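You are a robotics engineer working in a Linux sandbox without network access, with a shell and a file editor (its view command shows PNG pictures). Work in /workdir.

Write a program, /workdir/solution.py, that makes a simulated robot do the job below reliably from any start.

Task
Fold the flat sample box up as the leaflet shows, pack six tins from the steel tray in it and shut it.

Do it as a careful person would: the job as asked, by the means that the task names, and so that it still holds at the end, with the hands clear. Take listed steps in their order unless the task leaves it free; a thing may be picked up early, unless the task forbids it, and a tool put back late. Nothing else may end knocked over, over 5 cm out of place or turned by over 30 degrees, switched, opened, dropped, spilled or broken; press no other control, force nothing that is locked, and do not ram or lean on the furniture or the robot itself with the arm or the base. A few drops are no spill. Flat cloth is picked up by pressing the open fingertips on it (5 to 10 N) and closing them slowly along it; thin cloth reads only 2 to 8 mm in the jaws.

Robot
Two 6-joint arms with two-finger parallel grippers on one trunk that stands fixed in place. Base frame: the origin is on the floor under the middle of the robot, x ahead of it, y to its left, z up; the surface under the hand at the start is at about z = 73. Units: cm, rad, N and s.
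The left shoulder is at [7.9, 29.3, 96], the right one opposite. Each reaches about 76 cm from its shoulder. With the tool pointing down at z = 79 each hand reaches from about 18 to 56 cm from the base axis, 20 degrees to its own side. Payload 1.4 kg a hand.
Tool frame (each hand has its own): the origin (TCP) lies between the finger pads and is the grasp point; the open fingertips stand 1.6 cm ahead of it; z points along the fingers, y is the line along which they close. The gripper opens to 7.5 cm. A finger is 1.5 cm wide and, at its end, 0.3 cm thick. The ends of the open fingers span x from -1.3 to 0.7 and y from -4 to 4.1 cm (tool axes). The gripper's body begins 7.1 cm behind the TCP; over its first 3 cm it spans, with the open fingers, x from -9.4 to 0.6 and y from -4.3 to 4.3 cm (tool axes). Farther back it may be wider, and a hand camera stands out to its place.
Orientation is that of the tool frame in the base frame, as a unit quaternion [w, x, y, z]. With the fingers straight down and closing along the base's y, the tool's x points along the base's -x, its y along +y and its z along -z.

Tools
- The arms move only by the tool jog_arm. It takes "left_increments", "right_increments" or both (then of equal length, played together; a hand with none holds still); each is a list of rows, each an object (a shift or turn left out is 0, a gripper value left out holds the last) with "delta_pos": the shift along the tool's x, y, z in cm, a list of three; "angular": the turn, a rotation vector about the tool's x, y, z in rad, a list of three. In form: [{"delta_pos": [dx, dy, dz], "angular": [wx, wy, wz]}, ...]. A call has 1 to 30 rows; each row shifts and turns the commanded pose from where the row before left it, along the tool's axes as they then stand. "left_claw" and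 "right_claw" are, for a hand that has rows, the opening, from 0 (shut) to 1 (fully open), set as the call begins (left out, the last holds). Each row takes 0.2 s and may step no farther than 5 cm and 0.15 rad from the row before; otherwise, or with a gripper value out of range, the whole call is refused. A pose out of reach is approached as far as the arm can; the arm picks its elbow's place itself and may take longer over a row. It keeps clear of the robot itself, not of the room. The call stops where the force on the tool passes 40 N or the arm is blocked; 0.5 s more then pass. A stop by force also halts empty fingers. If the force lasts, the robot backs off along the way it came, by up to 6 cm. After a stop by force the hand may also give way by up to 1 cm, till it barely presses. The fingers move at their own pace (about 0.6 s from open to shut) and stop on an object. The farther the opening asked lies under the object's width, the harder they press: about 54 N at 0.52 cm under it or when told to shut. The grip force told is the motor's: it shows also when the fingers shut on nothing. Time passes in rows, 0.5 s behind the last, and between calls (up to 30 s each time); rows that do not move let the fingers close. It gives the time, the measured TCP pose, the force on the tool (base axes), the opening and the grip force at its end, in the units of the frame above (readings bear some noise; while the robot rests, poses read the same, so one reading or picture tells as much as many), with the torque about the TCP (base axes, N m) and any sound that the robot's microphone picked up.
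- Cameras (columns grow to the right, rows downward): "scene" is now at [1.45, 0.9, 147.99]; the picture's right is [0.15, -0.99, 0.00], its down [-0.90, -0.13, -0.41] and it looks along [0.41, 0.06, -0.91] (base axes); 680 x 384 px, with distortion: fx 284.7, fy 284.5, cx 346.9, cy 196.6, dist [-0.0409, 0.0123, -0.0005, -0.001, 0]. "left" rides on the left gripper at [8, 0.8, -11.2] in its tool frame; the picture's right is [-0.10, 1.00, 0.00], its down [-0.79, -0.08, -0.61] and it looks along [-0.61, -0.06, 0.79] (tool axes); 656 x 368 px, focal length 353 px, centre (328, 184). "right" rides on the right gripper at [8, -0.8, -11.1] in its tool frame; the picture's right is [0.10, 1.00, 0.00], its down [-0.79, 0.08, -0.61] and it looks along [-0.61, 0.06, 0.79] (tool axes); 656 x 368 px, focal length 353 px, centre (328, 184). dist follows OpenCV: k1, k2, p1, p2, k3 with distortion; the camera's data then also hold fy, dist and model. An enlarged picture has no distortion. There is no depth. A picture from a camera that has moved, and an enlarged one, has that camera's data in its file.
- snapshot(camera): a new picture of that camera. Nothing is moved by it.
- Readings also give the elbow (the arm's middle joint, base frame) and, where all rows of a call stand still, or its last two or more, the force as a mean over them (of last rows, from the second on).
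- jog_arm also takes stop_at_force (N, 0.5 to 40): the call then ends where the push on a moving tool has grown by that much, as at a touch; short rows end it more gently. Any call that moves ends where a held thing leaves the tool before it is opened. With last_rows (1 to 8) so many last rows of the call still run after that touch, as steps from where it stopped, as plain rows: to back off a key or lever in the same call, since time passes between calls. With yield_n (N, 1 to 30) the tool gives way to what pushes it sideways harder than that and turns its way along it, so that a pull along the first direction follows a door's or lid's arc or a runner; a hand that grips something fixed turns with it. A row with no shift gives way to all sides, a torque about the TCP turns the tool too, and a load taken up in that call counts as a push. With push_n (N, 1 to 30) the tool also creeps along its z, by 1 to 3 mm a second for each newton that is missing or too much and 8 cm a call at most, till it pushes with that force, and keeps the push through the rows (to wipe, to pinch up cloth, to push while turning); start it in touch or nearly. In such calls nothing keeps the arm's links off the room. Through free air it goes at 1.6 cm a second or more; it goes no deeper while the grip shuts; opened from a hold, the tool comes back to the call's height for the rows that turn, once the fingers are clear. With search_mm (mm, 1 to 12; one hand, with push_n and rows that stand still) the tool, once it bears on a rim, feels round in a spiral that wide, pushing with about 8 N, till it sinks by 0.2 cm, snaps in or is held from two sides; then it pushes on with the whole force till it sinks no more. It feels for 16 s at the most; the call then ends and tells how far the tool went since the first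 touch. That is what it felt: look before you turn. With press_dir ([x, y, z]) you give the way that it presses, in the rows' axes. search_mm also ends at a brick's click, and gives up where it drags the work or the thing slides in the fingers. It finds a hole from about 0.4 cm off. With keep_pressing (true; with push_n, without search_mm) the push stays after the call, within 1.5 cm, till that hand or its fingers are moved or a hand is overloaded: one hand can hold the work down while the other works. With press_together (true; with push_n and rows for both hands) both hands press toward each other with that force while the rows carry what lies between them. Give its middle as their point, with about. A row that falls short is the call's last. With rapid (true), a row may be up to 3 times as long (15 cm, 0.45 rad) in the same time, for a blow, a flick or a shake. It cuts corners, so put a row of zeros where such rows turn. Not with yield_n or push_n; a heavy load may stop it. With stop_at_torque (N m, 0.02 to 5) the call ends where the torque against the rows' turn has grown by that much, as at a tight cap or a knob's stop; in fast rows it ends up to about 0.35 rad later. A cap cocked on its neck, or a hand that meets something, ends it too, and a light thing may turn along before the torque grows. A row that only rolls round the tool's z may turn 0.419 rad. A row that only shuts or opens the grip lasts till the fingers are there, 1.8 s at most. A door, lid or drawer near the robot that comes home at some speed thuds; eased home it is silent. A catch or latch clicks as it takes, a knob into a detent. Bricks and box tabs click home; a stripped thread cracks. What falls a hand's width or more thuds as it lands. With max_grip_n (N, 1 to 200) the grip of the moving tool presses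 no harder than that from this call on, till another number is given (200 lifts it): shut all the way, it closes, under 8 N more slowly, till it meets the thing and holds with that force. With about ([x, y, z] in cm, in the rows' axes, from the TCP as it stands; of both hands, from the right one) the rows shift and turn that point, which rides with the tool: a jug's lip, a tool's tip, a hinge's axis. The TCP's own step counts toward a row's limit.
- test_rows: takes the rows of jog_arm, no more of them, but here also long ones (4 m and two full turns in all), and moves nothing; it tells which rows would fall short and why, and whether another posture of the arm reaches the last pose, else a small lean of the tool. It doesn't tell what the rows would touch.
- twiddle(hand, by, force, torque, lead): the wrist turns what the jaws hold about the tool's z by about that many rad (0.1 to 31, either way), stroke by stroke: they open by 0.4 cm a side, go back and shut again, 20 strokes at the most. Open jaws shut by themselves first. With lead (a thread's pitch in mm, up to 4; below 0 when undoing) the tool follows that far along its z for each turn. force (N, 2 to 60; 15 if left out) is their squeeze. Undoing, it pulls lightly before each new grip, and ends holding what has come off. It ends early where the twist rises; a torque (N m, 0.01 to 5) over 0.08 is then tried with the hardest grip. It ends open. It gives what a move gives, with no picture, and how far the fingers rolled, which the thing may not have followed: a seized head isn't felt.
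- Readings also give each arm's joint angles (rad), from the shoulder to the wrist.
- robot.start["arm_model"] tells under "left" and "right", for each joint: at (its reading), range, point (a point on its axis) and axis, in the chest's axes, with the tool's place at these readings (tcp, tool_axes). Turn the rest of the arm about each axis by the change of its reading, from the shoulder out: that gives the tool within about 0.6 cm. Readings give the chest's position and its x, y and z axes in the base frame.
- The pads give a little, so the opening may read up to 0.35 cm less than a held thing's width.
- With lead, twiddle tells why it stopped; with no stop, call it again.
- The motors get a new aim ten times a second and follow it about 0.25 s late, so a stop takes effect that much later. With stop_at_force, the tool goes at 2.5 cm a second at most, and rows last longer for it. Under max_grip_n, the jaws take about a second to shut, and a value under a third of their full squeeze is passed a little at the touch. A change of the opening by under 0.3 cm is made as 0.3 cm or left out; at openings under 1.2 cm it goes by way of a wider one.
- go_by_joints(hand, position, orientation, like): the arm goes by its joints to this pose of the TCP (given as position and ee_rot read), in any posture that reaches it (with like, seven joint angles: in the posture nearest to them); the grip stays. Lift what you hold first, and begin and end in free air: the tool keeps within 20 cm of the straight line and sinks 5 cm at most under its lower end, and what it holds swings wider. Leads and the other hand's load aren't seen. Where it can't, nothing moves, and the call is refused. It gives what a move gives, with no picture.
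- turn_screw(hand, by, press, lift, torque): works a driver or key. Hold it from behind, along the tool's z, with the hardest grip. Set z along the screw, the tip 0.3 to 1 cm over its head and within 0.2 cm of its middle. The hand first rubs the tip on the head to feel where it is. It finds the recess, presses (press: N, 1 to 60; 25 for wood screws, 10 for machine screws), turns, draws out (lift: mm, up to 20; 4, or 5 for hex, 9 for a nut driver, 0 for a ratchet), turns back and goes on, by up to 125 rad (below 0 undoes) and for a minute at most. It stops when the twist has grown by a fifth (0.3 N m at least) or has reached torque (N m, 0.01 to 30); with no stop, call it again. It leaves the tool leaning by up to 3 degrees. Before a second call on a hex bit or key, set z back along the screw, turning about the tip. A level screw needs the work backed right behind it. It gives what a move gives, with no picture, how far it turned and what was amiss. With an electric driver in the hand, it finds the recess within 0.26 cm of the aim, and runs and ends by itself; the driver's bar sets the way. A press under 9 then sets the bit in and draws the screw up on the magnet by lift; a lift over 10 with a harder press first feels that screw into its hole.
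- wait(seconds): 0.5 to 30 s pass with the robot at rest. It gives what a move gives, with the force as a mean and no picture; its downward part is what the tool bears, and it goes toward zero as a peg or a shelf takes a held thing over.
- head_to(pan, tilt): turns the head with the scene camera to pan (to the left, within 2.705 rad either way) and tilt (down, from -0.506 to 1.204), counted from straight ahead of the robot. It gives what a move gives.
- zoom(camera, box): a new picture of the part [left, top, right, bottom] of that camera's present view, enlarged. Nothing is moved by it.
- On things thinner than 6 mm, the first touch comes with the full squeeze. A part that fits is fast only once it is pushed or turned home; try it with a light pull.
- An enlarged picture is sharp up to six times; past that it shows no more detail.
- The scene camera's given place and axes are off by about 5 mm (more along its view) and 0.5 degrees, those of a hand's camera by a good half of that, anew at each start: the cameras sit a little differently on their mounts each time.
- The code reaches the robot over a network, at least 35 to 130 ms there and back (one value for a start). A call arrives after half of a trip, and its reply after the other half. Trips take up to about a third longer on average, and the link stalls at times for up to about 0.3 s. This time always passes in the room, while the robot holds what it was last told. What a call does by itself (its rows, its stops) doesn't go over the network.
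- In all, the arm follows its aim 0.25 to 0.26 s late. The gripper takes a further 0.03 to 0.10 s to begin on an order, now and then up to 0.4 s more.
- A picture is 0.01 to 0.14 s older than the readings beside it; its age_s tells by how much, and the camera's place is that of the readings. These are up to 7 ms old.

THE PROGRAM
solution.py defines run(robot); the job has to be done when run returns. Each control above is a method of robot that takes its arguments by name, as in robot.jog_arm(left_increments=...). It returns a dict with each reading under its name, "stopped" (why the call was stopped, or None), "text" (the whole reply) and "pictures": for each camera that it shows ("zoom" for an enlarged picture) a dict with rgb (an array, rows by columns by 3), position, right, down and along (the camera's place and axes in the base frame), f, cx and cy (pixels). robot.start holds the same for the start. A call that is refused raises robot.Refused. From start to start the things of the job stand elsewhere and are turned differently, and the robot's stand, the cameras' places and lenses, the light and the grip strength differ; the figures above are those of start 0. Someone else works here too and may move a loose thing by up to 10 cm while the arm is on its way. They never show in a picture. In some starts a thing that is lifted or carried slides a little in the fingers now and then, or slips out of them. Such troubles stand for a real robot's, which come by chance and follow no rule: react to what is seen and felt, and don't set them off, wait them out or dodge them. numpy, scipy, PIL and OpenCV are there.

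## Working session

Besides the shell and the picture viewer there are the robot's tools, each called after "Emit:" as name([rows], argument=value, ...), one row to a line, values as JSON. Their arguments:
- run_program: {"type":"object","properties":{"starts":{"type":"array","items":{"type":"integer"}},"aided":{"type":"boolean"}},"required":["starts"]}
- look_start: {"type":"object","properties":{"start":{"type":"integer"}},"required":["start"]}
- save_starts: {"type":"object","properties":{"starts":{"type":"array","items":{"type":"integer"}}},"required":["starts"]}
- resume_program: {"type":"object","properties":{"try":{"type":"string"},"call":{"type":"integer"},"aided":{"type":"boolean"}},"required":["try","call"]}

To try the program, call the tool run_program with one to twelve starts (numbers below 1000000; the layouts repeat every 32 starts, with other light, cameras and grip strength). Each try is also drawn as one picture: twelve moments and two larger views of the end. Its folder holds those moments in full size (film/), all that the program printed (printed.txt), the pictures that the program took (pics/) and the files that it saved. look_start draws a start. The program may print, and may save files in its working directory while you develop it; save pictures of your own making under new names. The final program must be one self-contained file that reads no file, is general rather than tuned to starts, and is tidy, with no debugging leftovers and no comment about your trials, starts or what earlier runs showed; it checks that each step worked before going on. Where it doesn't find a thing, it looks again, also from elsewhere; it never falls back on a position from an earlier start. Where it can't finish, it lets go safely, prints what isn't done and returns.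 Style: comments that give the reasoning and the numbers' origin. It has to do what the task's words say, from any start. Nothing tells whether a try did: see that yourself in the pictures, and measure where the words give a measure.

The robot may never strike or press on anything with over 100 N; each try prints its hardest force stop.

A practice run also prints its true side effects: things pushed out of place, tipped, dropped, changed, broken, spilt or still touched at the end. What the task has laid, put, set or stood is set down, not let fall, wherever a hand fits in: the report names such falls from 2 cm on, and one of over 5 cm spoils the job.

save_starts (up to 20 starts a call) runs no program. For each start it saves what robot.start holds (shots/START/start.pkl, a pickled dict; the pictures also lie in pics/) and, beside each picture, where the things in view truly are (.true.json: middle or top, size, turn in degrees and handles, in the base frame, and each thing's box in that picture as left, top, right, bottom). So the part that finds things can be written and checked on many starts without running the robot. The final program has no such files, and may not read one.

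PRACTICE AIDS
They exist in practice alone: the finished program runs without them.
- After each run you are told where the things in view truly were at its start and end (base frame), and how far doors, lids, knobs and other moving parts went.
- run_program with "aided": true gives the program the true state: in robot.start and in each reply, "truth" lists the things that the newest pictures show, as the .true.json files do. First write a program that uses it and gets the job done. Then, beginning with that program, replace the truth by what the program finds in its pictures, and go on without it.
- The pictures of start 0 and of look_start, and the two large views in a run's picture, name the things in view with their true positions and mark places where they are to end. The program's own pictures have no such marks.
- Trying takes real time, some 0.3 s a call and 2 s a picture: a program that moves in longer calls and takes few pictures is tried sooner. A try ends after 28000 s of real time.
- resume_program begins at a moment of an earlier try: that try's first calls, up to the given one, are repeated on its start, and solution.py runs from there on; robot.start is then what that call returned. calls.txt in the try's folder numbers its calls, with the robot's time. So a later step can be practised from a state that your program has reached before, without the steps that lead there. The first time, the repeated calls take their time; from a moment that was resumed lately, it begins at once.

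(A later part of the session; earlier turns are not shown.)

```bash
cd /workdir; head -60 runs/054*/log.txt | grep -vE "^7[5-9]" | cut -c1-200; grep -l "back wall" runs/05[2-4]*/printed.txt; for r in runs/052* runs/053*; do echo $r; grep PEEK $r/log.txt | head -14 | cut -c1-200; done
```

```text
738 PLAN close right -0.9 0.50,0.68,-0.53 -0.87,0.39,-0.31 0.50,0.43,-0.75 hold 0.1,8.2,6.7 -0.03,-0.67,-0.74
738 PLAN tuck left -0.3 0.26,-0.17,-0.95 -0.97,-0.04,-0.25 0.26,-0.17,-0.95 hold 0.1,8.2,6.7 -0.03,-0.67,-0.74
740 l tip 0.1,7.0,8.6 z -0.03,-0.67,-0.74 e 0.1,-0.1,0.1 F -6,5,0 M 0.02,-0.11,-0.02 w 0.0 38
741 LOOK check True 71/78 box 38.7,-24.9,-0.0,0.0,0.0,3.0 true 39.1,-25.0,3.0 {'front': (90, 89.4), 'rim': (87, 86.5), 'inner': (92, 92.6), 'back': (36, None), 'flap': (47, 46.7), 'far': (89, 89.0), '
742 l tip 0.0,7.1,6.2 z -0.03,-0.67,-0.74 e -0.0,-0.0,0.1 F -0,1,2 M 0.08,0.01,0.02 w 0.0 38
743 l tip -0.0,7.1,5.4 z -0.03,-0.67,-0.74 e -0.1,-0.0,0.2 F -1,0,3 M 0.07,-0.01,0.00 w 0.0 37
744 l tip -0.3,7.0,5.1 z -0.05,-0.68,-0.73 e -0.2,-0.1,0.7 F -4,7,7 M 0.07,-0.00,0.02 w 0.0 38
745 l tip -0.3,7.4,4.7 z -0.04,-0.66,-0.75 e 0.2,-3.0,3.7 F -2,2,15 M -0.15,0.13,-0.09 w 0.0 37
746 r tip -4.7,-23.6,10.1 z 0.49,0.68,-0.54 e -0.4,-0.1,0.2 F -1,-1,2 M 0.01,0.10,0.02 w 0.0 25
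747 LOOK check True 21/31 box 38.5,-25.1,-0.0,0.0,-0.0,2.8 true 39.1,-25.0,3.0 {'front': (90, 89.4), 'rim': (87, 86.5), 'inner': (92, 92.6), 'back': (36, None), 'flap': (46, 46.7), 'far': (89, 89.0), 
748 r tip -3.1,-21.3,6.3 z 0.49,0.68,-0.54 e -0.6,-0.1,0.3 F -0,-2,1 M -0.01,0.05,0.08 w 0.0 25
749 r tip -2.4,-15.4,10.8 z 0.50,0.69,-0.53 e -0.5,-0.2,-0.1 F 2,-6,-3 M -0.03,0.01,0.06 w 0.0 24
runs/052_start10
731 PEEK 39.1,-25.0,3.0 {'flap': 76.1, 'inner': 92.6, 'rim': 86.5, 'front': 89.4, 'far': 89.0, 'near': 89.0, 'near wing': 92.8}
733 PEEK 39.1,-25.0,3.0 {'flap': 48.3, 'inner': 92.6, 'rim': 86.5, 'front': 89.4, 'lid': 13.3, 'far': 88.9, 'near': 89.0, 'back': 51.6}
742 PEEK 39.1,-25.0,3.0 {'inner': 92.6, 'rim': 86.5, 'front': 89.4, 'far front ear': 89.6, 'flap': 44.8, 'lid': -2.9, 'far': 89.0, 'near': 89.0}
744 PEEK 39.1,-25.0,3.0 {'inner': 92.6, 'rim': 86.5, 'front': 89.4, 'far front ear': 89.6, 'far': 89.0, 'near': 89.0, 'far back ear': 86.3, 'near back ear': 87.8}
746 PEEK 39.1,-25.0,3.0 {'inner': 92.6, 'rim': 86.5, 'front': 89.4, 'far front ear': 89.6, 'far': 89.0, 'near': 89.0, 'far back ear': 86.3, 'near back ear': 87.8}
748 PEEK 39.1,-25.0,3.0 {'inner': 92.6, 'rim': 86.5, 'front': 89.4, 'far front ear': 89.6, 'far': 89.0, 'near': 89.0, 'far back ear': 86.3, 'near back ear': 87.8}
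762 PEEK 39.1,-25.0,3.0 {'rim': 86.5, 'front': 89.4, 'inner': 92.6, 'near wing': 92.7, 'lid': -2.7, 'near back ear': 87.8, 'back': 11.6, 'near': 89.0}
764 PEEK 39.1,-25.0,3.0 {'rim': 86.5, 'front': 89.4, 'inner': 92.6, 'near back ear': 87.8, 'near': 89.0, 'far': 89.0, 'back': 11.6, 'near wing': 92.7}
766 PEEK 39.1,-25.0,3.0 {'rim': 86.5, 'front': 89.4, 'inner': 92.6, 'near back ear': 87.8, 'near': 89.0, 'far': 89.0, 'back': 11.6, 'far back ear': 86.3}
768 PEEK 39.1,-25.0,3.0 {'rim': 86.5, 'front': 89.4, 'inner': 92.6, 'near back ear': 87.8, 'near': 89.0, 'far': 89.0, 'back': 11.6, 'far back ear': 86.3}
770 PEEK 39.1,-25.0,3.0 {'rim': 86.5, 'front': 89.4, 'inner': 92.6, 'near back ear': 87.8, 'near': 89.0, 'far': 89.0, 'back': 11.6, 'far back ear': 86.3}
772 PEEK 39.1,-25.0,3.0 {'rim': 86.5, 'front': 89.4, 'inner': 92.6, 'near back ear': 87.8, 'near': 89.0, 'back': 11.6, 'far back ear': 86.3, 'far': 89.0}
774 PEEK 39.1,-25.0,3.0 {'rim': 86.5, 'front': 89.4, 'inner': 92.6, 'near': 89.0, 'near back ear': 87.8, 'back': 11.6, 'far back ear': 86.3, 'far': 89.0}
779 PEEK 39.1,-25.0,3.0 {'rim': 86.5, 'front': 89.4, 'inner': 92.6, 'near': 89.0, 'near back ear': 87.8, 'back': 11.6, 'far back ear': 86.3, 'far': 89.0}
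runs/053_start10
731 PEEK 39.1,-25.0,3.0 {'flap': 76.3, 'inner': 92.6, 'rim': 86.5, 'front': 89.4, 'near': 89.0, 'far': 89.0, 'near wing': 92.8}
733 PEEK 39.1,-25.0,3.0 {'flap': 23.4, 'inner': 92.6, 'rim': 86.5, 'front': 89.4, 'near': 89.0, 'lid': 10.4, 'back': 90.5, 'far': 88.9}
```

```bash
cd /workdir; ls dev/src dev/src_bak_074; diff -r dev/src dev/src_bak_074; cat dev/mk.sh
```

```text
dev/src:
a_geom.py
b_card.py
c_view.py
d_arm.py
e_world.py
e_yfind.py
e_zroom.py
f_rig.py
g_eyes.py
h_skills.py
i_tins.py
j_job.py

dev/src_bak_074:
a_geom.py
b_card.py
c_view.py
d_arm.py
e_world.py
e_yfind.py
e_zroom.py
f_rig.py
g_eyes.py
h_skills.py
i_tins.py
j_job.py
diff -r dev/src/h_skills.py dev/src_bak_074/h_skills.py
459a460,463
>     def tin_tops(self):
>         """Places to hold the packed box while its back rises: a hand on the front wall would let it tip."""
>         return np.array(self.room.packed) + TIN_HEIGHT / 2 * Z
> 
475,476c479
<         # The other hand presses on the floor, or on a tin that stands there: held by its front wall, the box would tip.
<         return self.with_holder(box, plans, np.array(self.room.packed) + TIN_HEIGHT / 2 * Z if self.room.packed else points_on("floor"))
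---
>         return self.with_holder(box, plans, self.tin_tops())
488,497d490
<     def rising(self, *beyond):
<         """The course on which the back wall comes upright, while the lid's crease only springs, and the lid goes on to these angles."""
<         back, steps = self.angle("back"), [(0.33, 5), (0.66, 11), (1, 17), *((1, lid) for lid in beyond)]
<         return [(back + share * (89 - back), max(lid, self.angle("lid"))) for share, lid in steps]
< 
<     def plan_stand(self, box):
<         """One hand pushes the leaning back wall up against its ears, while the other holds the front wall."""
<         pushes = [push for along in (-2.5, 0) for push in self.lid_pushes(box, (along, LID_LEVER), self.rising(26))]
<         return self.with_holder(box, pushes, WALL_TOP, DOUBLE_WALL)
< 
500c493,495
<         course, best = self.rising(35, 50), None
---
>         angles = self.world.angles()
>         course = [(angles["back"] + share * (89 - angles["back"]), max(lid, angles["lid"])) for share, lid in ((0.33, 5), (0.66, 11), (1, 17), (1, 35), (1, 50))]
>         best = None
#!/bin/bash
# dev build: dev/mk.sh [extra files]; final: dev/mk.sh final
cd /workdir
if [ "$1" = final ]; then cat dev/src/*.py > solution.py; else cat dev/src/*.py dev/lab2.py $(for e in "$@"; do echo dev/$e.py; done) > solution.py; fi
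python3 -c "import ast;ast.parse(open('solution.py').read())"; python3 -m pyflakes solution.py 2>/dev/null | head
```

```bash
cd /workdir; cat dev/src/j_job.py
```

```text
# ---------------------------------------------------------------- the job
class Unfinished(Exception):
    """A step could not be done, so those after it can't be either."""


LOCKED = {"front": 89.5, "rim": 85, "inner": 94.5, **SQUARE}  # the double wall holds the front ears, and they the sides
DOUBLED = {"front": 90, "rim": 74, "inner": 105, **SQUARE}  # but with its tabs still on the floor
SPRUNG = {"front": 51, "rim": 45, "inner": 66}  # open again from there
# How far the ears are bent. The front ones then rest at about 70 degrees, and so lie sprung against their wall once it stands.
EAR_TOP = {"front": 143, "back": 165}
SHUT = {"back": 88, "lid": 93, "flap": 87}  # the lid's top then lies level on the walls


class Job(Packer):
    def __init__(self, robot):
        super().__init__(robot)
        self.relief = dict.fromkeys(PINCHED, 0)  # N by which a fold is to press less, where it has overloaded the arm
        self.least_lift = 14.5  # degrees of the front wall's end, for fingertips to go under it
        self.top_bent = self.squeezed = self.pressed_home = self.lid_lifted = self.lid_pressed = False

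    def pursue(self, what, attempt, measure, wanted, least, tries):
        """Attempt a step till the measure of it is as wanted. The least will do, if one more attempt doesn't better it."""
        spare, self.setbacks = 1, 0
        for _ in range(tries):
            if measure() >= wanted or measure() >= least and not spare:
                return
            try:
                enough = measure() >= least
                self.whim = self.random.normal(0, 0.25 * np.clip(self.setbacks - 1, 0, 2), 6)
                attempt()
                spare, self.setbacks = spare - enough, 0
            except Trouble as trouble:
                print(f"While {what}: {trouble}.")
                self.setbacks += 1
                self.recover()
        if measure() < least:
            raise Unfinished(what)

    def recover(self):
        """Let go of everything and look afresh."""
        for _ in range(3):
            with suppress(Trouble):
                self.let_go()
                for hand in list(self.carrying):
                    self.put_down(hand)
                return self.survey()
        raise Unfinished("finding the box")

    def begin(self):
        self.play({hand: [self.command(hand, PARKED[hand])] for hand in HANDS}, 20)
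        self.survey()

    def fold_in_jaws(self, name):
        parts = ("rim", "inner") if name == "rim" else (name,)
        plan = self.arrange(lambda box: self.plan_pinch(box, name, self.angle(*parts)))
        top = plan.top
        if name == "rim":  # two creases in a row spring back twice as far
            self.expect({"rim": 0.75 * rest_after(top - YIELD), "inner": 0.25 * rest_after(top - YIELD)})
        elif name in SIDES and top > 130:  # pressed home, which bends its ears back a little
            self.expect({name: 82, f"{name} front ear": -8, f"{name} back ear": -8})
        else:
            self.expect({name: rest_after(top)})
        try:
            self.pinch(plan, self.relief[name])
        except Overload:
            self.relief[name] = min(self.relief[name] + 3, 6)
            raise
        self.look(plan.hand)

    def raise_side(self, name):
        # A side stands after three goes, from these angles; the box is first put where all can be reached.
        if self.angle(name) < FLAT:
            for _ in range(2):
                if not self.shift_box(lambda box: all(self.plan_pinch(box, name, rest) for rest in (0, 17, 36)), settle=True):
                    break
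        self.fold_in_jaws(name)

    def fold_ear(self, name):
        top = EAR_TOP[name.split()[1]]
        turn, place = self.arrange(lambda box: self.plan_ear(box, name, top))
        self.hold(OTHER[turn.hand], place, 18)
        self.expect({name: rest_after(top) - 10, NET[name].parent: 84})
        self.turn(turn)
        self.look(turn.hand)

    def front_progress(self):
        """0: the front wall is flat; 1: its end is lifted; 2: it leans; 3: its top is bent over; 4: it is doubled;
        5: its tabs have clicked; 6: they are pressed home."""
        front, bend = self.angle("front"), self.angle("rim", "inner")
        if front > 80 and bend > 160:
            return 4 if self.clicks < 2 else 5 + self.pressed_home
        if front > 20 and self.top_bent:
            return 3
        return 2 if front > 28 else 1 if bend > self.least_lift else 0

    def scoop_front(self):
        push, place = self.arrange(self.plan_scoop)
        self.hold(OTHER[push.hand], place, 22)
        self.expect({"front": 42, "rim": self.angle("rim") + 3, "inner": self.angle("inner") + 2})
        poses = self.push(push)
        self.move(push.hand, [*poses[-2:], shifted(poses[-1], 3 * Z + self.world.box()[:3, 1])])
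        self.look(push.hand)
        if self.angle("front") < 15:  # the fingertips have missed the gap
            self.least_lift = min(self.angle("rim", "inner") + 2, 21)

    def bend_front(self):
        turn = self.arrange(lambda box: self.plan_bend(box, 119))
        self.unhold(OTHER[turn.hand])
        bent = front_shape(42, 57)
        self.expect(bent)
        self.turn(turn, 200)
        # From above, a bend looks much like a steeper wall. That the grip held to the end tells more.
        self.shapes, self.top_bent = [bent], True
        self.look(turn.hand)

    def roll_front(self):
        push, place = self.arrange(self.plan_roll)
        self.hold(OTHER[push.hand], place, 22)
        self.shapes, self.clicks, self.squeezed = [DOUBLED, SPRUNG, front_shape(50, 85), {}], 0, False
        self.roll(push)
        self.look_at_front(push.hand)

    def look_at_front(self, hand):
        """Once both tabs have clicked, the wall's shape is known better than a picture tells it."""
        if self.clicks >= 2:
            self.world, self.shapes = self.world.locking(LOCKED), [{}]
        self.look(hand)

    def seat_tabs(self):
        """A squeeze brings the tabs over their slots and a press sends them down, so these take turns."""
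        self.squeezed = not self.squeezed
        if not self.squeezed:
            return self.press_tabs()
        plan = self.arrange(self.plan_squeeze)
        self.shapes = [DOUBLED, SPRUNG]
        self.squeeze(plan)
        self.look_at_front(plan.hand)

    def press_tabs(self):
        hand, place = self.arrange(lambda box: self.plan_press(box, np.array([[0, 7.25, WALL_HEIGHT + 0.1]]), DOUBLE_WALL))
        self.shapes = [DOUBLED, SPRUNG] if self.clicks < 2 else [{}]
        self.press(hand, place, (10, 18, 26, 31))
        self.pressed_home = self.clicks >= 2
        self.look_at_front(hand)

    def double_front(self):
        (lambda: self.fold_in_jaws("rim"), self.scoop_front, self.bend_front, self.roll_front, self.seat_tabs, self.press_tabs)[self.front_progress()]()

    def flatten_ear(self, name):
        push, place = self.arrange(lambda box: self.plan_flatten(box, name))
        self.hold(OTHER[push.hand], place, 14)
        self.expect({name: 93})
        poses = self.push(push)
        self.move(push.hand, [*poses[-3:], shifted(poses[-1], 5 * Z)], speed=8)
        self.look(push.hand)

    def lid_progress(self):
        """0: the back wall lies flat; 1: it leans; 2: the lid is down with its flap inside; 3: it is pressed shut."""
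        slope = self.angle("back", "lid")
        if self.angle("flap") > 70 and slope > 160:
            return 3 if slope > 175 and self.lid_pressed else 2
        # Where closing has failed, a wall that has sunk or a flap that has straightened is lifted again.
        return int(self.angle("back") > (25 if self.lid_lifted else 32) and self.angle("flap") >= STRAIGHT)

    def lift_lid(self):
        turn, place = self.arrange(self.plan_lift)
        self.hold(OTHER[turn.hand], place, 20)
        flap = self.angle("flap") if self.angle("flap") >= STRAIGHT else 45
        self.expect({"back": 37, "lid": 0, "flap": flap}, *({"back": 42, "lid": lid, "flap": flap} for lid in (15, 30)))
        self.turn(turn)
        self.lid_lifted = True

    def close_lid(self):
        self.lid_lifted = self.lid_pressed = False
        push, place, tuck = self.arrange(self.plan_close)
        self.hold(tuck.hand, place, 16)
        # Short of shut, the lid either hangs by its wings with the flap in or out, or springs back with the back wall.
        flap, now = self.angle("flap"), {name: self.angle(name) for name in SHUT}
        self.shapes = [SHUT, *({"back": 87, "lid": lid, "flap": bent} for lid in (86, 75, 60) for bent in (85, flap)),
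                       *({"back": 47, "lid": lid, "flap": flap} for lid in (8, 21, 34, 48)), now]
        self.close(push, tuck)

    def press_lid(self):
        """From above, a lid that is a centimetre ajar looks shut, so it is always pressed home beside its flap."""
        now, shut = (apply(self.folded(np.eye(4), **shape)["lid"], [[u, FLAP_V + 2, 0] for u in (0, 3, -3)]) for shape in ({}, SHUT))
        hand, place = self.arrange(lambda box: self.plan_press(box, now, ("lid", "flap")))
        self.expect(SHUT)
        self.press(hand, place, (10, 14), max(now[0, 2] - shut[0, 2], 0))
        self.lid_pressed = True

    def shut_lid(self):
        (self.lift_lid, self.close_lid, self.press_lid)[self.lid_progress()]()
        self.survey()

    def steps(self):
        """The job in the leaflet's order: what is being done, the attempt, its measure, the wanted and least measure, the tries."""
        def by_angle(what, attempt, name, *rest):
            return what, lambda: attempt(name), lambda: self.angle(name), *rest

        ears = [f"{side} {end} ear" for end in ("back", "front") for side in ("far", "near")]
        return [("finding the box", self.begin, lambda: bool(self.first_sight), 1, 1, 2),
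                *(by_angle(f"raising the {name} side", self.raise_side, name, 78, 66, 16) for name in SIDES),
                *(by_angle(f"folding the {name} in", self.fold_ear, name, 60, 54, 8) for name in ears),
                ("doubling the front wall", self.double_front, self.front_progress, 6, 6, 22),
                # Wings and flap can only be creased against the table, so before the back wall rises.
                *(by_angle(f"folding the {name} in", self.fold_in_jaws, name, 86, 80, 10) for name in ("far wing", "near wing")),
                by_angle("folding the flap in", self.fold_in_jaws, "flap", 42, 36, 8),
                *(by_angle(f"pressing the {name} home", self.flatten_ear, name, 87, 80, 4) for name in ears[:2]),
                ("packing the tins", self.pack, lambda: len(self.room.packed), TIN_COUNT, TIN_COUNT, 14),
                ("shutting the lid", self.shut_lid, self.lid_progress, 3, 3, 12)]


def run(robot):
    job = Job(robot)
    steps = job.steps()
    try:
        while steps:
            job.pursue(*steps[0])
            steps.pop(0)
        print("The box is folded, holds six tins and is shut.")
    except Unfinished as step:
        print(f"Failed at {step}. Not done: " + "; ".join(what for what, *_ in steps) + ".")
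        job.let_go()
    for hand in HANDS:
        with suppress(Trouble):
            job.park(hand)
```

```bash
cd /workdir; cat dev/src/h_skills.py
```

```text
# ---------------------------------------------------------------- ways of handling card
YIELD, SET = 15.0, 0.6  # a crease keeps this share of what it was bent beyond so many degrees
STANDING = 45  # a side at a greater angle can be taken by its faces
FLAT = 12  # a panel lifted by fewer degrees has its edge within a centimetre of the table
STEEP = 42  # from this angle on its edge slides up a pad that pushes it


def rest_after(angle):
    return SET * max(angle - YIELD, 0)


def points_on(*panels):
    """Places for a fingertip on flat panels, 1.5 cm or more from their edges."""
    grid = np.array(list(product(np.arange(-7.5, 8, 2.5), [*np.arange(-29.8, 16, 2.5), INNER_END - 1.55])))
    points = np.vstack([grid[NET[name].outside(grid) < -1.5] for name in panels])
    return np.column_stack([points, np.full(len(points), CARD)])


SIDES = ("near", "far")
# The panels that are folded in the jaws: the length from crease to edge, the
# farthest that they are bent, and the places along the crease, the best first.
PINCHED = {"near": (4.97, 138, (0, 2.5, -2.5)), "far": (4.97, 138, (0, 2.5, -2.5)), "rim": (5.34, 98, (-2.7,)),
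           "near wing": (4.14, 172, (-21.3, -19.5, -23)), "far wing": (4.14, 172, (-21.3, -19.5, -23)), "flap": (4.2, 93, (0, 3, -3))}
DOUBLE_WALL = ("front", "rim", "inner", "near front ear", "far front ear")
WALL_HEIGHT = 5.3
WALL_TOP = np.array([[u, 7.3, WALL_HEIGHT] for u in (0, 3, -3, 6, -6)])  # places for a fingertip on it, once it is locked
# The back wall's and the lid's angles once the wings have entered; the wings' roots then hold the back wall against its ears.
SHUTTING = [(87, 65), (86, 70), (86, 75), (86, 80), (86, 84), (87, 93)]
SQUARE = dict.fromkeys(("near", "far", "near front ear", "far front ear"), 89)
# Rolling the inner wall down: the front wall's angle and the bend at its top. The wall stands after the first three.
ROLL = [(58, 62), (72, 70), (86, 62), (88, 80), (88, 100), (88, 120), (89, 140), (89, 158)]
SQUEEZED = np.array([0, 7.3, 2.0])  # where the fingertips shut on the double wall
INSIDE_V = 6.8  # the inner wall's face
TUCK_V = INSIDE_V - 1.2  # how far in the flap's edge is bent; the soft arm gives back half of that as the lid comes down
STRAIGHT = 30  # a flap that is bent by fewer degrees can't be tucked in
LID_LEVER = 8.5  # how far from its crease the lid is pushed


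def front_shape(front, bend, gripped=False):
    """The creases' angles for a bend at the front wall's top, which has two.

    Pinched, the weaker crease takes nearly all; a grip that clamps the inner one leaves it to the outer.
    """
    rim = max(bend - 14, 0.6 * bend) if gripped else min(0.88 * bend, 45 + 0.22 * bend)
    return {"front": front, "rim": rim, "inner": bend - rim}


def jaw_turn(out, lean, flip, skew):
    """Tool axes with the jaws closing across a crease; a positive lean points the fingers outward."""
    z = np.sin(rad(lean)) * out - np.cos(rad(lean)) * Z
    y = flip * (np.cos(rad(lean)) * out + np.sin(rad(lean)) * Z)
    return np.column_stack([np.cross(y, z), y, z]) @ rot(Y * rad(skew))


def pinch_states(rest, length, top):
    """One fold of a panel in the jaws: the anchor's distance from the crease, and two lists of (lean, opening, angle).

    The inner fingertip is pressed on the parent panel, the outer pad takes the
    panel's edge. First the hand leans, which lifts a low edge as it sticks to the
    pad. Then shutting lays a steep panel against the pad, and from there the
    outer fingertip can roll it down toward the anchor.
    """
    reach, height = length * np.cos(rad(rest)), length * np.sin(rad(rest))
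    back = min(OPEN - reach - (0.4 if rest < FLAT else 0.6), length + 0.9)
    first = -2.3 if rest < FLAT else 2.0  # a flat edge needs the outer tip down on the table
    leaning = [(first, back + reach, rest)]
    if rest < STEEP:
        for lean in np.linspace(first, 42 if FLAT <= rest < 28 else 30, 5)[1:]:
            slope = np.arcsin(min((height + 0.1 + back * np.sin(rad(lean))) / length, 0.9))
            leaning.append((lean, back * np.cos(rad(lean)) + length * np.cos(slope), lean + deg(slope)))
            if leaning[-1][2] > top:
                break
        if rest < 28 or top < lean + 90:
            return back, leaning, []
    else:
        # The jaws are quicker than the arm, so they never shut while the hand leans: that would ram the outer tip down.
        lean = np.clip(top - 90, first, 40 if back > 4.3 else 30)
        leaning += [(first + share * (lean - first), back + 0.5, 86 + 0.6 * share * lean) for share in (0.4, 0.7, 1)]
    shutting = [(lean, back * np.cos(rad(lean)) + CARD / 2, lean + 90)]
    if back > 4.3 and top > lean + 94:
        top = min(top, deg(np.arccos(max((0.1 - back) / length, -1))))
        for angle in np.linspace(lean + 90, top, 2 + int((top - lean - 90) / 14))[1:]:
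            across, up = rolled_tip(back, lean, angle)
            shutting.append((deg(np.arctan2(up, across)), np.hypot(up, across), angle))
    return back, leaning, shutting


def rolled_tip(back, lean, angle):
    """Where the outer fingertip is, seen from the anchor, when it has rolled the panel on from lying on the leaning pad."""
    lever = back * np.sin(rad(lean))
    return (back + lever * np.cos(rad(angle)) + CARD / 2 * np.sin(rad(angle)),
            lever * np.sin(rad(angle)) - CARD / 2 * (1 + np.cos(rad(angle))))


class Pinch:
    """The plan of one such fold."""

    def __init__(self, name, back, leaning, shutting, hand, along, flip, skew):
        self.name, self.back, self.leaning, self.shutting = name, back, leaning, shutting
        self.last_lean, _, self.top = (leaning + shutting)[-1]
        self.hand, self.along, self.flip, self.skew = hand, along, flip, skew

    def anchor(self, box):
        panel = NET[self.name]
        return apply(box, panel.pivot + self.along * np.abs(panel.axis) - self.back * panel.outward + CARD / 2 * Z)

    def pose(self, box, lean, opening, lift=0.0):
        turn = jaw_turn(box[:3, :3] @ NET[self.name].outward, lean, self.flip, self.skew)
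        corner = 0.05 - 0.65 * np.sign(self.skew)
        return frame(turn, self.anchor(box) + lift * Z - turn @ [corner, -self.flip * opening / 2, TIP])


class Push:
    """The plan of a push: the tool's poses and the push's directions in the box frame."""

    def __init__(self, merit, hand, poses, stages, normals):
        self.merit, self.hand, self.poses, self.stages, self.normals = merit, hand, poses, stages, normals


class Hands(Eyes):
    """The plans for handling the card, and how they are carried out."""

    def __init__(self, robot):
        super().__init__(robot)
        self.setbacks = 0  # how many attempts in a row have failed
        self.whim = np.zeros(6)  # a cost per radian of each joint, by which a step that keeps failing is done another way

    def choose(self, hand, poses, stages, cost, batch=250):
        """The best candidate by its cost and its room to spare: (merit, index), or None."""
        q, room = self.room.reach(hand, poses)
        cost = cost + 0.15 * np.abs(q[:, 0] - self.world.joints[hand]).max(1) + (q[:, 0] - MID_RANGE) @ self.whim
        order = [k for k in np.argsort(cost) if room[k].min() > 0.05]
        best = None
        for first in range(0, len(order), batch):
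            some = np.array(order[first:first + batch])
            if best and best[0] > 1 - cost[some[0]] - 0.3:
                break
            spare = self.room.spare(hand, poses[some], stages)
            merit = np.where(spare > 0, np.minimum(spare, 1) - cost[some], -np.inf)
            if np.isfinite(merit.max()):
                best = max(best or (-np.inf,), (merit.max(), some[merit.argmax()]))
        return best

    def angle(self, *names):
        return sum(self.world.angles()[name] for name in names)

    def folded(self, box, **changes):
        return panel_frames({**self.world.angles(), **changes}, box)

    def plan_pinch(self, box, name, rest):
        """The best way to fold a panel on from the angle at which it rests."""
        length, top, places = PINCHED[name]
        pair = ("rim", "inner") if name == "rim" else (name,)
        back, leaning, shutting = pinch_states(rest, length, top)
        touched = ("table", NET[name].parent, *(other for other in NET if CARRIED[name][list(NET).index(other)]))
        keys = [(leaning[0][0], OPEN, rest, lift) for lift in (length + 1.5, 0)] + [(*state, 0) for state in (leaning + shutting)[-max(3, len(shutting) + 1):]]
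        # Leaning back from the front wall's top, a finger only just fits between the front ears, and may brush them.
        stages = [Stage(opening, self.folded(box, **{part: angle / len(pair) for part in pair}),
                        touched + (DOUBLE_WALL if name == "rim" and lean > 5 else ())) for lean, opening, angle, _ in keys]
        best = None
        for hand in HANDS:
            plans = [Pinch(name, back, leaning, shutting, hand, along * flip if name == "rim" else along, flip, skew)
                     for along in places for flip in (1, -1) for skew in (0, 12, -12, 25, -25)]
            plans = [plan for plan in plans if plan.anchor(box)[0] > self.room.edge + 1.5]
            if plans:
                poses = np.array([[plan.pose(box, lean, opening, lift) for lean, opening, _, lift in keys] for plan in plans])
                cost = np.array([abs(plan.skew) / (12 if rest < FLAT else 30) + 0.03 * abs(plan.along - places[0]) for plan in plans])
                found = self.choose(hand, poses, stages, cost)
                if found and (best is None or found[0] > best[0]):
                    best = found[0], plans[found[1]]

    def pinch(self, plan, relief):
        """Carry out a fold in the jaws, pressing by so many newtons less than usual."""
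        hand, (first, width, rest), length = plan.hand, plan.leaning[0], PINCHED[plan.name][0]
        claw, press = hand + "_claw", plan.name in SIDES and plan.top > 130
        hover = length * np.sin(rad(rest)) + 1.5
        self.unhold(OTHER[hand])
        self.approach(hand, plan.pose(np.eye(4), first, OPEN, hover), OPEN)
        box = self.world.box()
        anchor, start = plan.anchor(box), plan.pose(box, first, OPEN)
        # The anchor holds by friction, about half of its load; a flat edge needs the most squeeze.
        force, squeeze = (26 if plan.name == "flap" else 22, 16) if rest < FLAT else (25, 9) if rest < STEEP else (22, 12)
        self.move(hand, [shifted(start, hover * Z), shifted(start, 0.6 * Z)], speed=7)
        inward = -box[:3, :3] @ NET[plan.name].outward
        # As the jaws first meet the edge, the load's reading leaps by up to 15 N; that must stay under the robot's stop at 40.
        light = (force if rest < FLAT else 20) - relief
        found = self.bear_down(hand, start, anchor, light, (inward, 2.0) if rest < FLAT else None) @ inverse(start)

        def pressing(lean, opening, load, beside=0.0):
            return self.command(hand, found @ plan.pose(box, lean, opening), -load * Z, anchor - beside * inward)

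        def bear(states, load, opening, grip, beside=0.0):
            """Go through leans and openings. The softness of the joints is only roughly known, so a load felt too high is cut."""
            nonlocal relief
            self.play({hand: [pressing(*state[:2], load - relief, beside) for state in states]}, 7, **{claw: opening / OPEN}, max_grip_n=grip)
            relief += np.clip(self.force(hand)[2] - max(load, 26), 0, 3)

        # The first touch passes the limit of force for a moment, so the opening is limited too, or the anchor would slide.
        narrowest = max(plan.back + 0.5, plan.leaning[-1][1] - 2.5)
        if rest < STEEP:
            for opening in (OPEN - 0.42, width - (0.9 if rest < FLAT else 0.45)):
                bear([(first, width - 0.2)] * 2, light + relief, opening, squeeze if rest < FLAT else 5)
        else:
            bear([(first, narrowest)] * 2, force, narrowest, squeeze)
        for states in (plan.leaning[1:],) if rest < STEEP else (plan.leaning[1:3], plan.leaning[3:]):
            bear(states, force, narrowest, squeeze)
        for lean, opening, angle in plan.shutting:
            bear([(lean, opening)] * 2, 24 if angle < 135 else 28, opening - 0.12, 20, 0.5)
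        # From 138 degrees a side's ears wedge on the card; the outer tip alone presses it on to about 150.
        for angle, tilt, load in ((150, 20, 20), (158, 12, 24), (166, 4, 26), (169, 2, 30)) if press else ():
            across, up = rolled_tip(plan.back, 40, angle)
            pose, goal = found @ plan.pose(box, tilt, opening), apply(found, anchor - across * inward + up * Z)
            pose = shifted(pose, goal - apply(pose, [0, plan.flip * opening / 2, TIP]))
            self.play({hand: [self.command(hand, pose, load * (0.15 * inward - Z), goal)] * 2}, 5)
            if self.force(hand)[2] > (30 if angle < 160 else 25):
                break
        # The jaws ease off before the anchor lets go, or the springing panel would drag the card along.
        # They are quicker than the arm, so opening under the full load, or all the way at once, would ram the lower tip down.
        lean, eased = 30 if press else plan.last_lean, min(self.world.opening[hand] + 1.2, OPEN)
        if press or self.force(hand)[2] > 22:
            self.play({hand: [pressing(lean, self.world.opening[hand], 12 if press else 16)]}, 10)
        self.play({hand: [pressing(lean - 4, eased, 8)]}, 25, **{claw: eased / OPEN})
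        self.play({hand: [pressing(min(lean, 20), OPEN, 5), pressing(4, OPEN, 4), pressing(4, OPEN, 0),
                          self.command(hand, plan.pose(box, 4, OPEN, length + 1.5))]}, 14, **{claw: 1.0})

    def plan_hold(self, box, hand, points, stages, touched=(), moves=()):
        """At which of these points (box frame) this hand can press, near the floor's middle and clear of the other hand's work."""
        away = np.linalg.norm(points[:, :2] * [2, 1], axis=1)
        points = apply(box, points)
        points, away = (a[points[:, 0] > self.room.edge + 2.5] for a in (points, away))
        turns = leanings((0, 15, 30, 42), 12, 8)  # leaning farther, the lower fingertip digs in and takes the card along
        tips = finger_edges(0)
        heights = turns[:, 2] @ tips.T
        bearing = heights < heights.min(1, keepdims=True) + 0.02
        lowest = bearing @ tips / bearing.sum(1, keepdims=True)
        turns, lowest = turns[lowest[:, 2] > 1.5], lowest[lowest[:, 2] > 1.5]
        down = frames_of(turns, points[:, None] - np.einsum("cij,cj->ci", turns, lowest)).reshape(-1, 4, 4)
        cost = np.arccos(-down[:, 2, 2].clip(-1, 1)) + 0.04 * np.repeat(away, len(turns))
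        poses = np.repeat(down[:, None], len(stages) + 1, 1)
        poses[:, 0, 2, 3] += 3
        poses[:, len(stages) + 1 - len(moves):, :3, 3] += np.reshape(moves, (-1, 3)) @ box[:3, :3].T
        lying = [name for name in NET if all(stage.frames[name][2, 2] > 0.999 for stage in stages)]
< truncated lines 246-498 >
... plan_close(self, box):
        """One hand pushes the lid shut; the other holds the front wall till the wings have entered, and then tucks the flap in."""
        course, best = self.rising(35, 50), None
        for along in (-2.5, 0):
            for push in filter(None, self.lid_pushes(box, (along, LID_LEVER), course + SHUTTING)):
                first = Push(push.merit, push.hand, push.poses[:-len(SHUTTING)], push.stages[:-len(SHUTTING)], None)
                held, tuck = self.with_holder(box, [first], WALL_TOP, DOUBLE_WALL), self.plan_tuck(box, push, along)
                if held and tuck and (best is None or push.merit + tuck.merit > best[0]):
                    best = push.merit + tuck.merit, (push, held[1], tuck)

    def plan_tuck(self, box, push, middle):
        """The flat of an upright finger bends the flap in by its edge, and guides it down behind the front wall.

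        Only the flap's spring and its rubbing on that wall keep the lid shut, so it is bent no farther than it must be.
        """
        def edge(back, lid, flap):
            return apply(self.folded(np.eye(4), back=back, lid=lid, flap=flap)["flap"], [0, FLAP_END, 0])

        flaps = np.arange(self.world.angles()["flap"], 120)
        tucked = [flaps[np.argmax([edge(*step, flap)[1] < TUCK_V for flap in flaps])] for step in SHUTTING]
        steps = [(0, flaps[0])] * 2 + [(0, flaps[0] + share * (tucked[0] - flaps[0])) for share in (0.3, 0.6, 0.8, 1)] + list(enumerate(tucked))[1:]
        points = np.array([edge(*SHUTTING[k], flap) for k, flap in steps])
        points[:2] = points[2] * [1, 0, 1] + np.outer(points[0, 1] + np.array([3.5, 1.0]), Y)
        points[:, 2] = np.maximum(points[:, 2], WALL_HEIGHT + 2.1)
        points[-2:] += [[0, 2.5, 0.5], [0, 4, 3]]
        options = [(along, lean, flip, skew) for along in (0, 2.5, -2.5, 5, -5) for lean in (-10, -17) for flip in (1, -1) for skew in (0, 15, -15, 30, -30)]
        poses = []
        for along, lean, flip, skew in options:
            turn = jaw_turn(Y, lean, flip, skew)
            poses.append(box @ frames_of(turn, points + along * X - turn @ [0, -0.5 * flip, TIP - 1.5]))
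        sweep = self.sweep(box, push)[-len(SHUTTING):]
        stages = [Stage(0, self.folded(box, back=SHUTTING[k][0], lid=SHUTTING[k][1], flap=flap), ("flap", "lid"), sweep[k]) for k, flap in steps]
        cost = np.array([abs(along - middle) / 10 + abs(lean + 10) / 25 + abs(skew) / 60 for along, lean, _, skew in options])
        return self.best_push(box, OTHER[push.hand], np.array(poses), stages, [-box[:3, 1]] * len(stages), cost)

    def lead(self, push, steps, most=27):
        """Take a push through some of its steps, pressing down with no more than so many newtons."""
        hand, box = push.hand, self.world.box()
        for k in steps:
            pose, normal = box @ push.poses[k], box[:3, :3] @ push.normals[k]
            for _ in range(2):
                self.steer({hand: pose}, **{hand + "_claw": push.stages[k].opening / OPEN}, max_grip_n=30)
                if self.force(hand)[2] > most:
                    raise Jam("the card has jammed")
                lag = (apply(pose, TIP * Z) - apply(self.world.tool(hand), TIP * Z)) @ normal
                if lag < (0.35 if k == steps[-1] else 0.6):
                    break

    def push(self, push, last=None):
        """Run a push up to its last pose under load, or up to the one before last."""
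        hand = push.hand
        self.approach(hand, push.poses[0], push.stages[0].opening)
        poses = self.world.box() @ push.poses
        self.move(hand, poses[:2], speed=7)
        self.lead(push, range(len(push.normals))[2:last])
        return poses

    def roll(self, push):
        """Roll the inner wall down, then shut the jaws on the double wall so that its tabs reach their slots."""
        hand = push.hand
        _, _, _, _, eased, *_, shut, drawn = self.push(push, 5)
        # The descending top may drag the ears inward. Eased off, they spring part of the way back.
        for most in np.array([11, 14, 18]) + 4 * min(self.setbacks, 2):
            with suppress(Jam):
                self.lead(push, range(5, len(push.normals)), most)
                break
            self.move(hand, eased, speed=7, opening=push.stages[4].opening)
        else:
            raise Jam("the ears block the inner wall")
        self.steer({hand: shut}, **{hand + "_claw": 2 / OPEN})
        self.move(hand, [shut] * 5, speed=5, opening=0, grip=200)
        self.ratchet(hand, turn_about(apply(shut, TIP * Z), rad(-17) * self.world.box()[:3, 0]) @ shut, shut)
        self.unhold(OTHER[hand])  # the box now turns square to the pads
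        self.set_jaws(hand, OPEN)  # wide, or a wall that springs open would cling between the fingers
        self.move(hand, drawn, speed=8)

    def ratchet(self, hand, back, ahead):
        """Rock the shut jaws on the double wall, which shears its inner half down, till both tabs have clicked.

        They rock back open, unless the wall is still too thick: then the tabs drag on the floor, and that lifts them.
        """
        for _ in range(3):
            if self.clicks >= 2:
                return
            self.move(hand, [self.here(hand)] * 2 + [back], speed=5, opening=2.4 if self.world.opening[hand] < 1.1 else 0, grip=200)
            self.move(hand, [back] * 4, speed=5, opening=0, grip=200)
            self.move(hand, [ahead] * 2, speed=4, push=-12 * Z)
            self.move(hand, ahead, speed=4)

    def squeeze(self, plan):
        """Work the tabs of a wall that is doubled already into their slots."""
        hand = plan.hand
        self.unhold(OTHER[hand])
        self.approach(hand, plan.poses[0], plan.stages[0].opening)
        above, upright, leaning, drawn = self.world.box() @ plan.poses
        self.move(hand, [above, upright], speed=7)
        for _ in range(3):
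            self.move(hand, [upright] * 5, speed=5, opening=0, grip=200)
            self.move(hand, [leaning] * 2, speed=4, push=-14 * Z)
            self.move(hand, [leaning] * 3 + [upright], speed=5, opening=2.6)
            if self.clicks >= 2:
                break
        self.set_jaws(hand, OPEN)
        self.move(hand, drawn, speed=8)

    def plan_press(self, box, points, touched):
        """A hand and its pose to press on one of these points (box frame)."""
        found = {hand: self.plan_hold(box, hand, points, [Stage(0, self.folded(box))], touched) for hand in HANDS}
        return max(((plan[0], hand, plan[1]) for hand, plan in found.items() if plan), key=lambda plan: plan[0], default=(0,))[1:]

    def press(self, hand, place, forces, drop=0.0):
        self.hold(hand, place, forces[0], drop)
        for force in forces[1:]:
            self.move(hand, [self.held[hand]] * 2, speed=4, push=-force * Z)
        self.unhold(hand)

    def close(self, push, tuck):
        """With the front wall held, push the lid over. The holder then lets go, and tucks the flap in as the lid comes down."""
        hand, other, first = push.hand, tuck.hand, len(push.poses) - len(SHUTTING)
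        self.push(push, first)
        held, box = self.held.pop(other), self.world.box()
        rise = TABLE_Z + WALL_HEIGHT + 1.4 - apply(held, TIP * Z)[2]  # a fingertip that has slipped inside would hook the wall
        self.move(other, [shifted(held, box[:3, :3] @ way) for way in ([0, 0, 0], [0, 0.4, rise], [0, 1, rise], [0, 6, rise + 0.6])], speed=8)
        self.lead(push, [first])
        shapes = [{"back": back, "lid": lid} for back, lid in ((89, 59), (90, 53), (84, 66))]  # the wings' roots hold it a little short
        self.world = self.world.supposing(shapes[0])
        self.travel(other, box @ tuck.poses[0])
        self.check(other, shapes)
        box = self.world.box()
        # The flap is in only for the lid's last 15 degrees, so the rest of the push is reckoned from where the lid is seen to stand.
        short = np.clip(sum(SHUTTING[0]) - self.angle("back", "lid"), -3, 10)
        push.poses[first:, :3, 3] += (inverse(box) @ self.world.tool(hand) - push.poses[first])[:3, 3] + LID_LEVER * rad(short) * push.normals[first:]
        self.lead(push, [first])
        self.move(other, box @ tuck.poses[1], speed=6)
        self.lead(tuck, range(2, 6))
        for k in (1, 2, 3):
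            self.steer({hand: box @ push.poses[first + k], other: box @ tuck.poses[5 + k]}, speed=5)
            if apply(inverse(box) @ self.world.tool(other), TIP * Z)[1] > INSIDE_V + 0.1:
                raise Jam("the flap has come down on the wall and pushes the finger out")
        self.lead(push, [first + 3, first + 4])
        self.move(other, box @ tuck.poses[-2:], speed=7)
        self.lead(push, [first + 5])
        down = box @ push.poses[-1]
        self.move(hand, [down, shifted(down, 3 * Z)], speed=4)
        self.move(hand, shifted(down, 12 * Z - 5 * box[:3, 1]), speed=8)

    def plan_drag(self, box, goal):
        """Shut fingers press on the floor panel and draw the flat box along: it slides more easily on the table than under them."""
        way, shares = (goal[:3, 3] - box[:3, 3]) @ box[:3, :3], (0.33, 0.66, 1)
        stages = [Stage(0, self.folded(between(box, goal, share))) for share in (0, *shares)]
        points = points_on("floor")
        points = points[np.minimum(apply(box, points), apply(goal, points))[:, 0] > self.room.edge + 3]
        found = {hand: self.plan_hold(box, hand, points, stages, moves=np.outer(shares, way)) for hand in HANDS if len(points)}
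        return max(((plan[0], hand, plan[1]) for hand, plan in found.items() if plan), key=lambda plan: plan[0], default=(0,))[1:]

    def drag(self, hand, place, goal):
        self.hold(hand, place, 12)
        way = goal[:3, 3] - self.world.box()[:3, 3]
        steps = 1 + int(np.linalg.norm(way) / 4)
        for _ in range(steps):  # the push is kept by feel; the arm gives about a centimetre to 12 N
            self.held[hand] = shifted(self.held[hand], way / steps + np.clip((self.force(hand)[2] - 13) / 12, -0.3, 0.3) * Z)
            self.move(hand, self.held[hand], speed=6, push=4 * unit(way) - 12 * Z)

    def plan_slide(self, box, goal):
        """A hand takes a standing side by its faces and slides the box to the goal. The grip may lean the side in a little."""
        angles, frames, best = self.world.angles(), self.folded(np.eye(4)), None
        course = [between(box, goal, share) for share in np.linspace(0, 1, 7)]
        for name in [name for name in SIDES if angles[name] > STANDING]:
            out, middle = frames[name][:3, :3] @ NET[name].outward, NET[name].pivot + 3.6 * NET[name].outward
            options = [(along, lean, flip, skew) for along in (0, 3, -3) for lean in (0, 10, 18) for flip in (1, -1) for skew in (0, 20, -20, 35, -35)]
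            grips = np.array([frame(rot(rad(lean) * NET[name].axis) @ axes(-out, flip * Y) @ rot(Y * rad(skew)), apply(frames[name], middle + along * Y))
                              for along, lean, flip, skew in options])
            drawn = frame(p=4.5 * out) @ grips
            poses = np.stack([box @ drawn, *(at @ grips for at in course), goal @ drawn], 1)
            stages = [Stage(3.5, self.folded(at), (name,)) for at in (box, *course, goal)]
            cost = np.array([abs(along) / 20 + lean / 12 + abs(skew) / 50 for along, lean, _, skew in options])
            for hand in HANDS:
                found = self.choose(hand, poses, stages, cost)
                if found and (best is None or found[0] > best[0]):
                    best = found[0], (hand, (grips[found[1]], drawn[found[1]]))

    def slide(self, hand, places, goal):
        grip, drawn = places
        self.unhold(OTHER[hand])
        self.approach(hand, drawn, 3.5)
        box = self.world.box()
        self.move(hand, [box @ drawn, box @ grip], speed=7)
        self.set_jaws(hand, 0, 25, rows=5)
        self.move(hand, [between(box, goal, share) @ grip for share in np.linspace(0, 1, 7)[1:]], speed=7)
        self.set_jaws(hand, 3.5)
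        self.move(hand, goal @ drawn, speed=8)

    def shift_box(self, suits, count=150, settle=False):
        """Take the box to the first of so many places that suits. With settle it is left alone if it lies about as well already."""
        box, upright = self.world.box(), max(self.world.angles()[name] for name in SIDES) > STANDING
        plan, move = (self.plan_slide, self.slide) if upright else (self.plan_drag, self.drag)
        yaws = [deg(yaw_of(box)), *(np.arange(-15, 37, 7) if upright else ())]  # a drag can't turn it
        goals = (goal for goal in self.room.places(yaws) if self.room.margin(self.folded(goal)) > 1.2)
        least = min(self.room.margin(self.folded(box)), 0) - 0.3
        for goal in islice(goals, count):
            if np.less(gap_between(box, goal), (2.5, rad(7)) if settle else (1, rad(2))).all():
                if settle and suits(box):
                    break
            elif all(self.room.margin(self.folded(between(box, goal, share))) > least for share in (0.2, 0.4, 0.6, 0.8)):
                way = suits(goal) and plan(box, goal)
                if way:
                    move(*way, goal)
                    self.world.put_box(goal, 1.5)
                    self.survey()
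                    return True
        return False

    def let_go(self):
        """After a mishap: ease off, open the jaws and draw back along the fingers.

        From a grip on a panel and among the tins they open only a little, so as to push nothing aside.
        """
        for hand in sorted(set(HANDS) - set(self.carrying), key=lambda hand: hand in self.held):
            tool, opening = self.world.tool(hand), self.world.opening[hand]
            self.held.pop(hand, None)
            if gap_between(tool, PARKED[hand])[0] > 5:
                with suppress(Trouble):
                    self.move(hand, [tool] * 3, opening=0 if opening < 0.05 else opening + 1.6 if self.room.packed or opening < 0.5 else OPEN)
                with suppress(Trouble):
                    self.draw_back(hand, tool)

    def arrange(self, planner):
        """A plan for a step. Where the box lies badly for it, it is first moved to a better place.

        Failing that, the hands may pass closer to the card, which gives way if they brush it.
        """
        # The work may have drawn it too near the table's edge. And a step that keeps failing is tried elsewhere.
        if self.room.margin(self.world.frames()) < -1 or self.setbacks in (2, 4, 6):
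            self.shift_box(planner, 40)
        try:
            for self.room.leniency, count in ((0, 100), (0, 100), (0.4, 100), (0.8, 400), (0.8, 0)):
                plan = planner(self.world.box())
                if plan:
                    return plan
                self.shift_box(planner, count)
        finally:
            self.room.leniency = 0
        raise Trouble("the hands can't reach the box for this")
```

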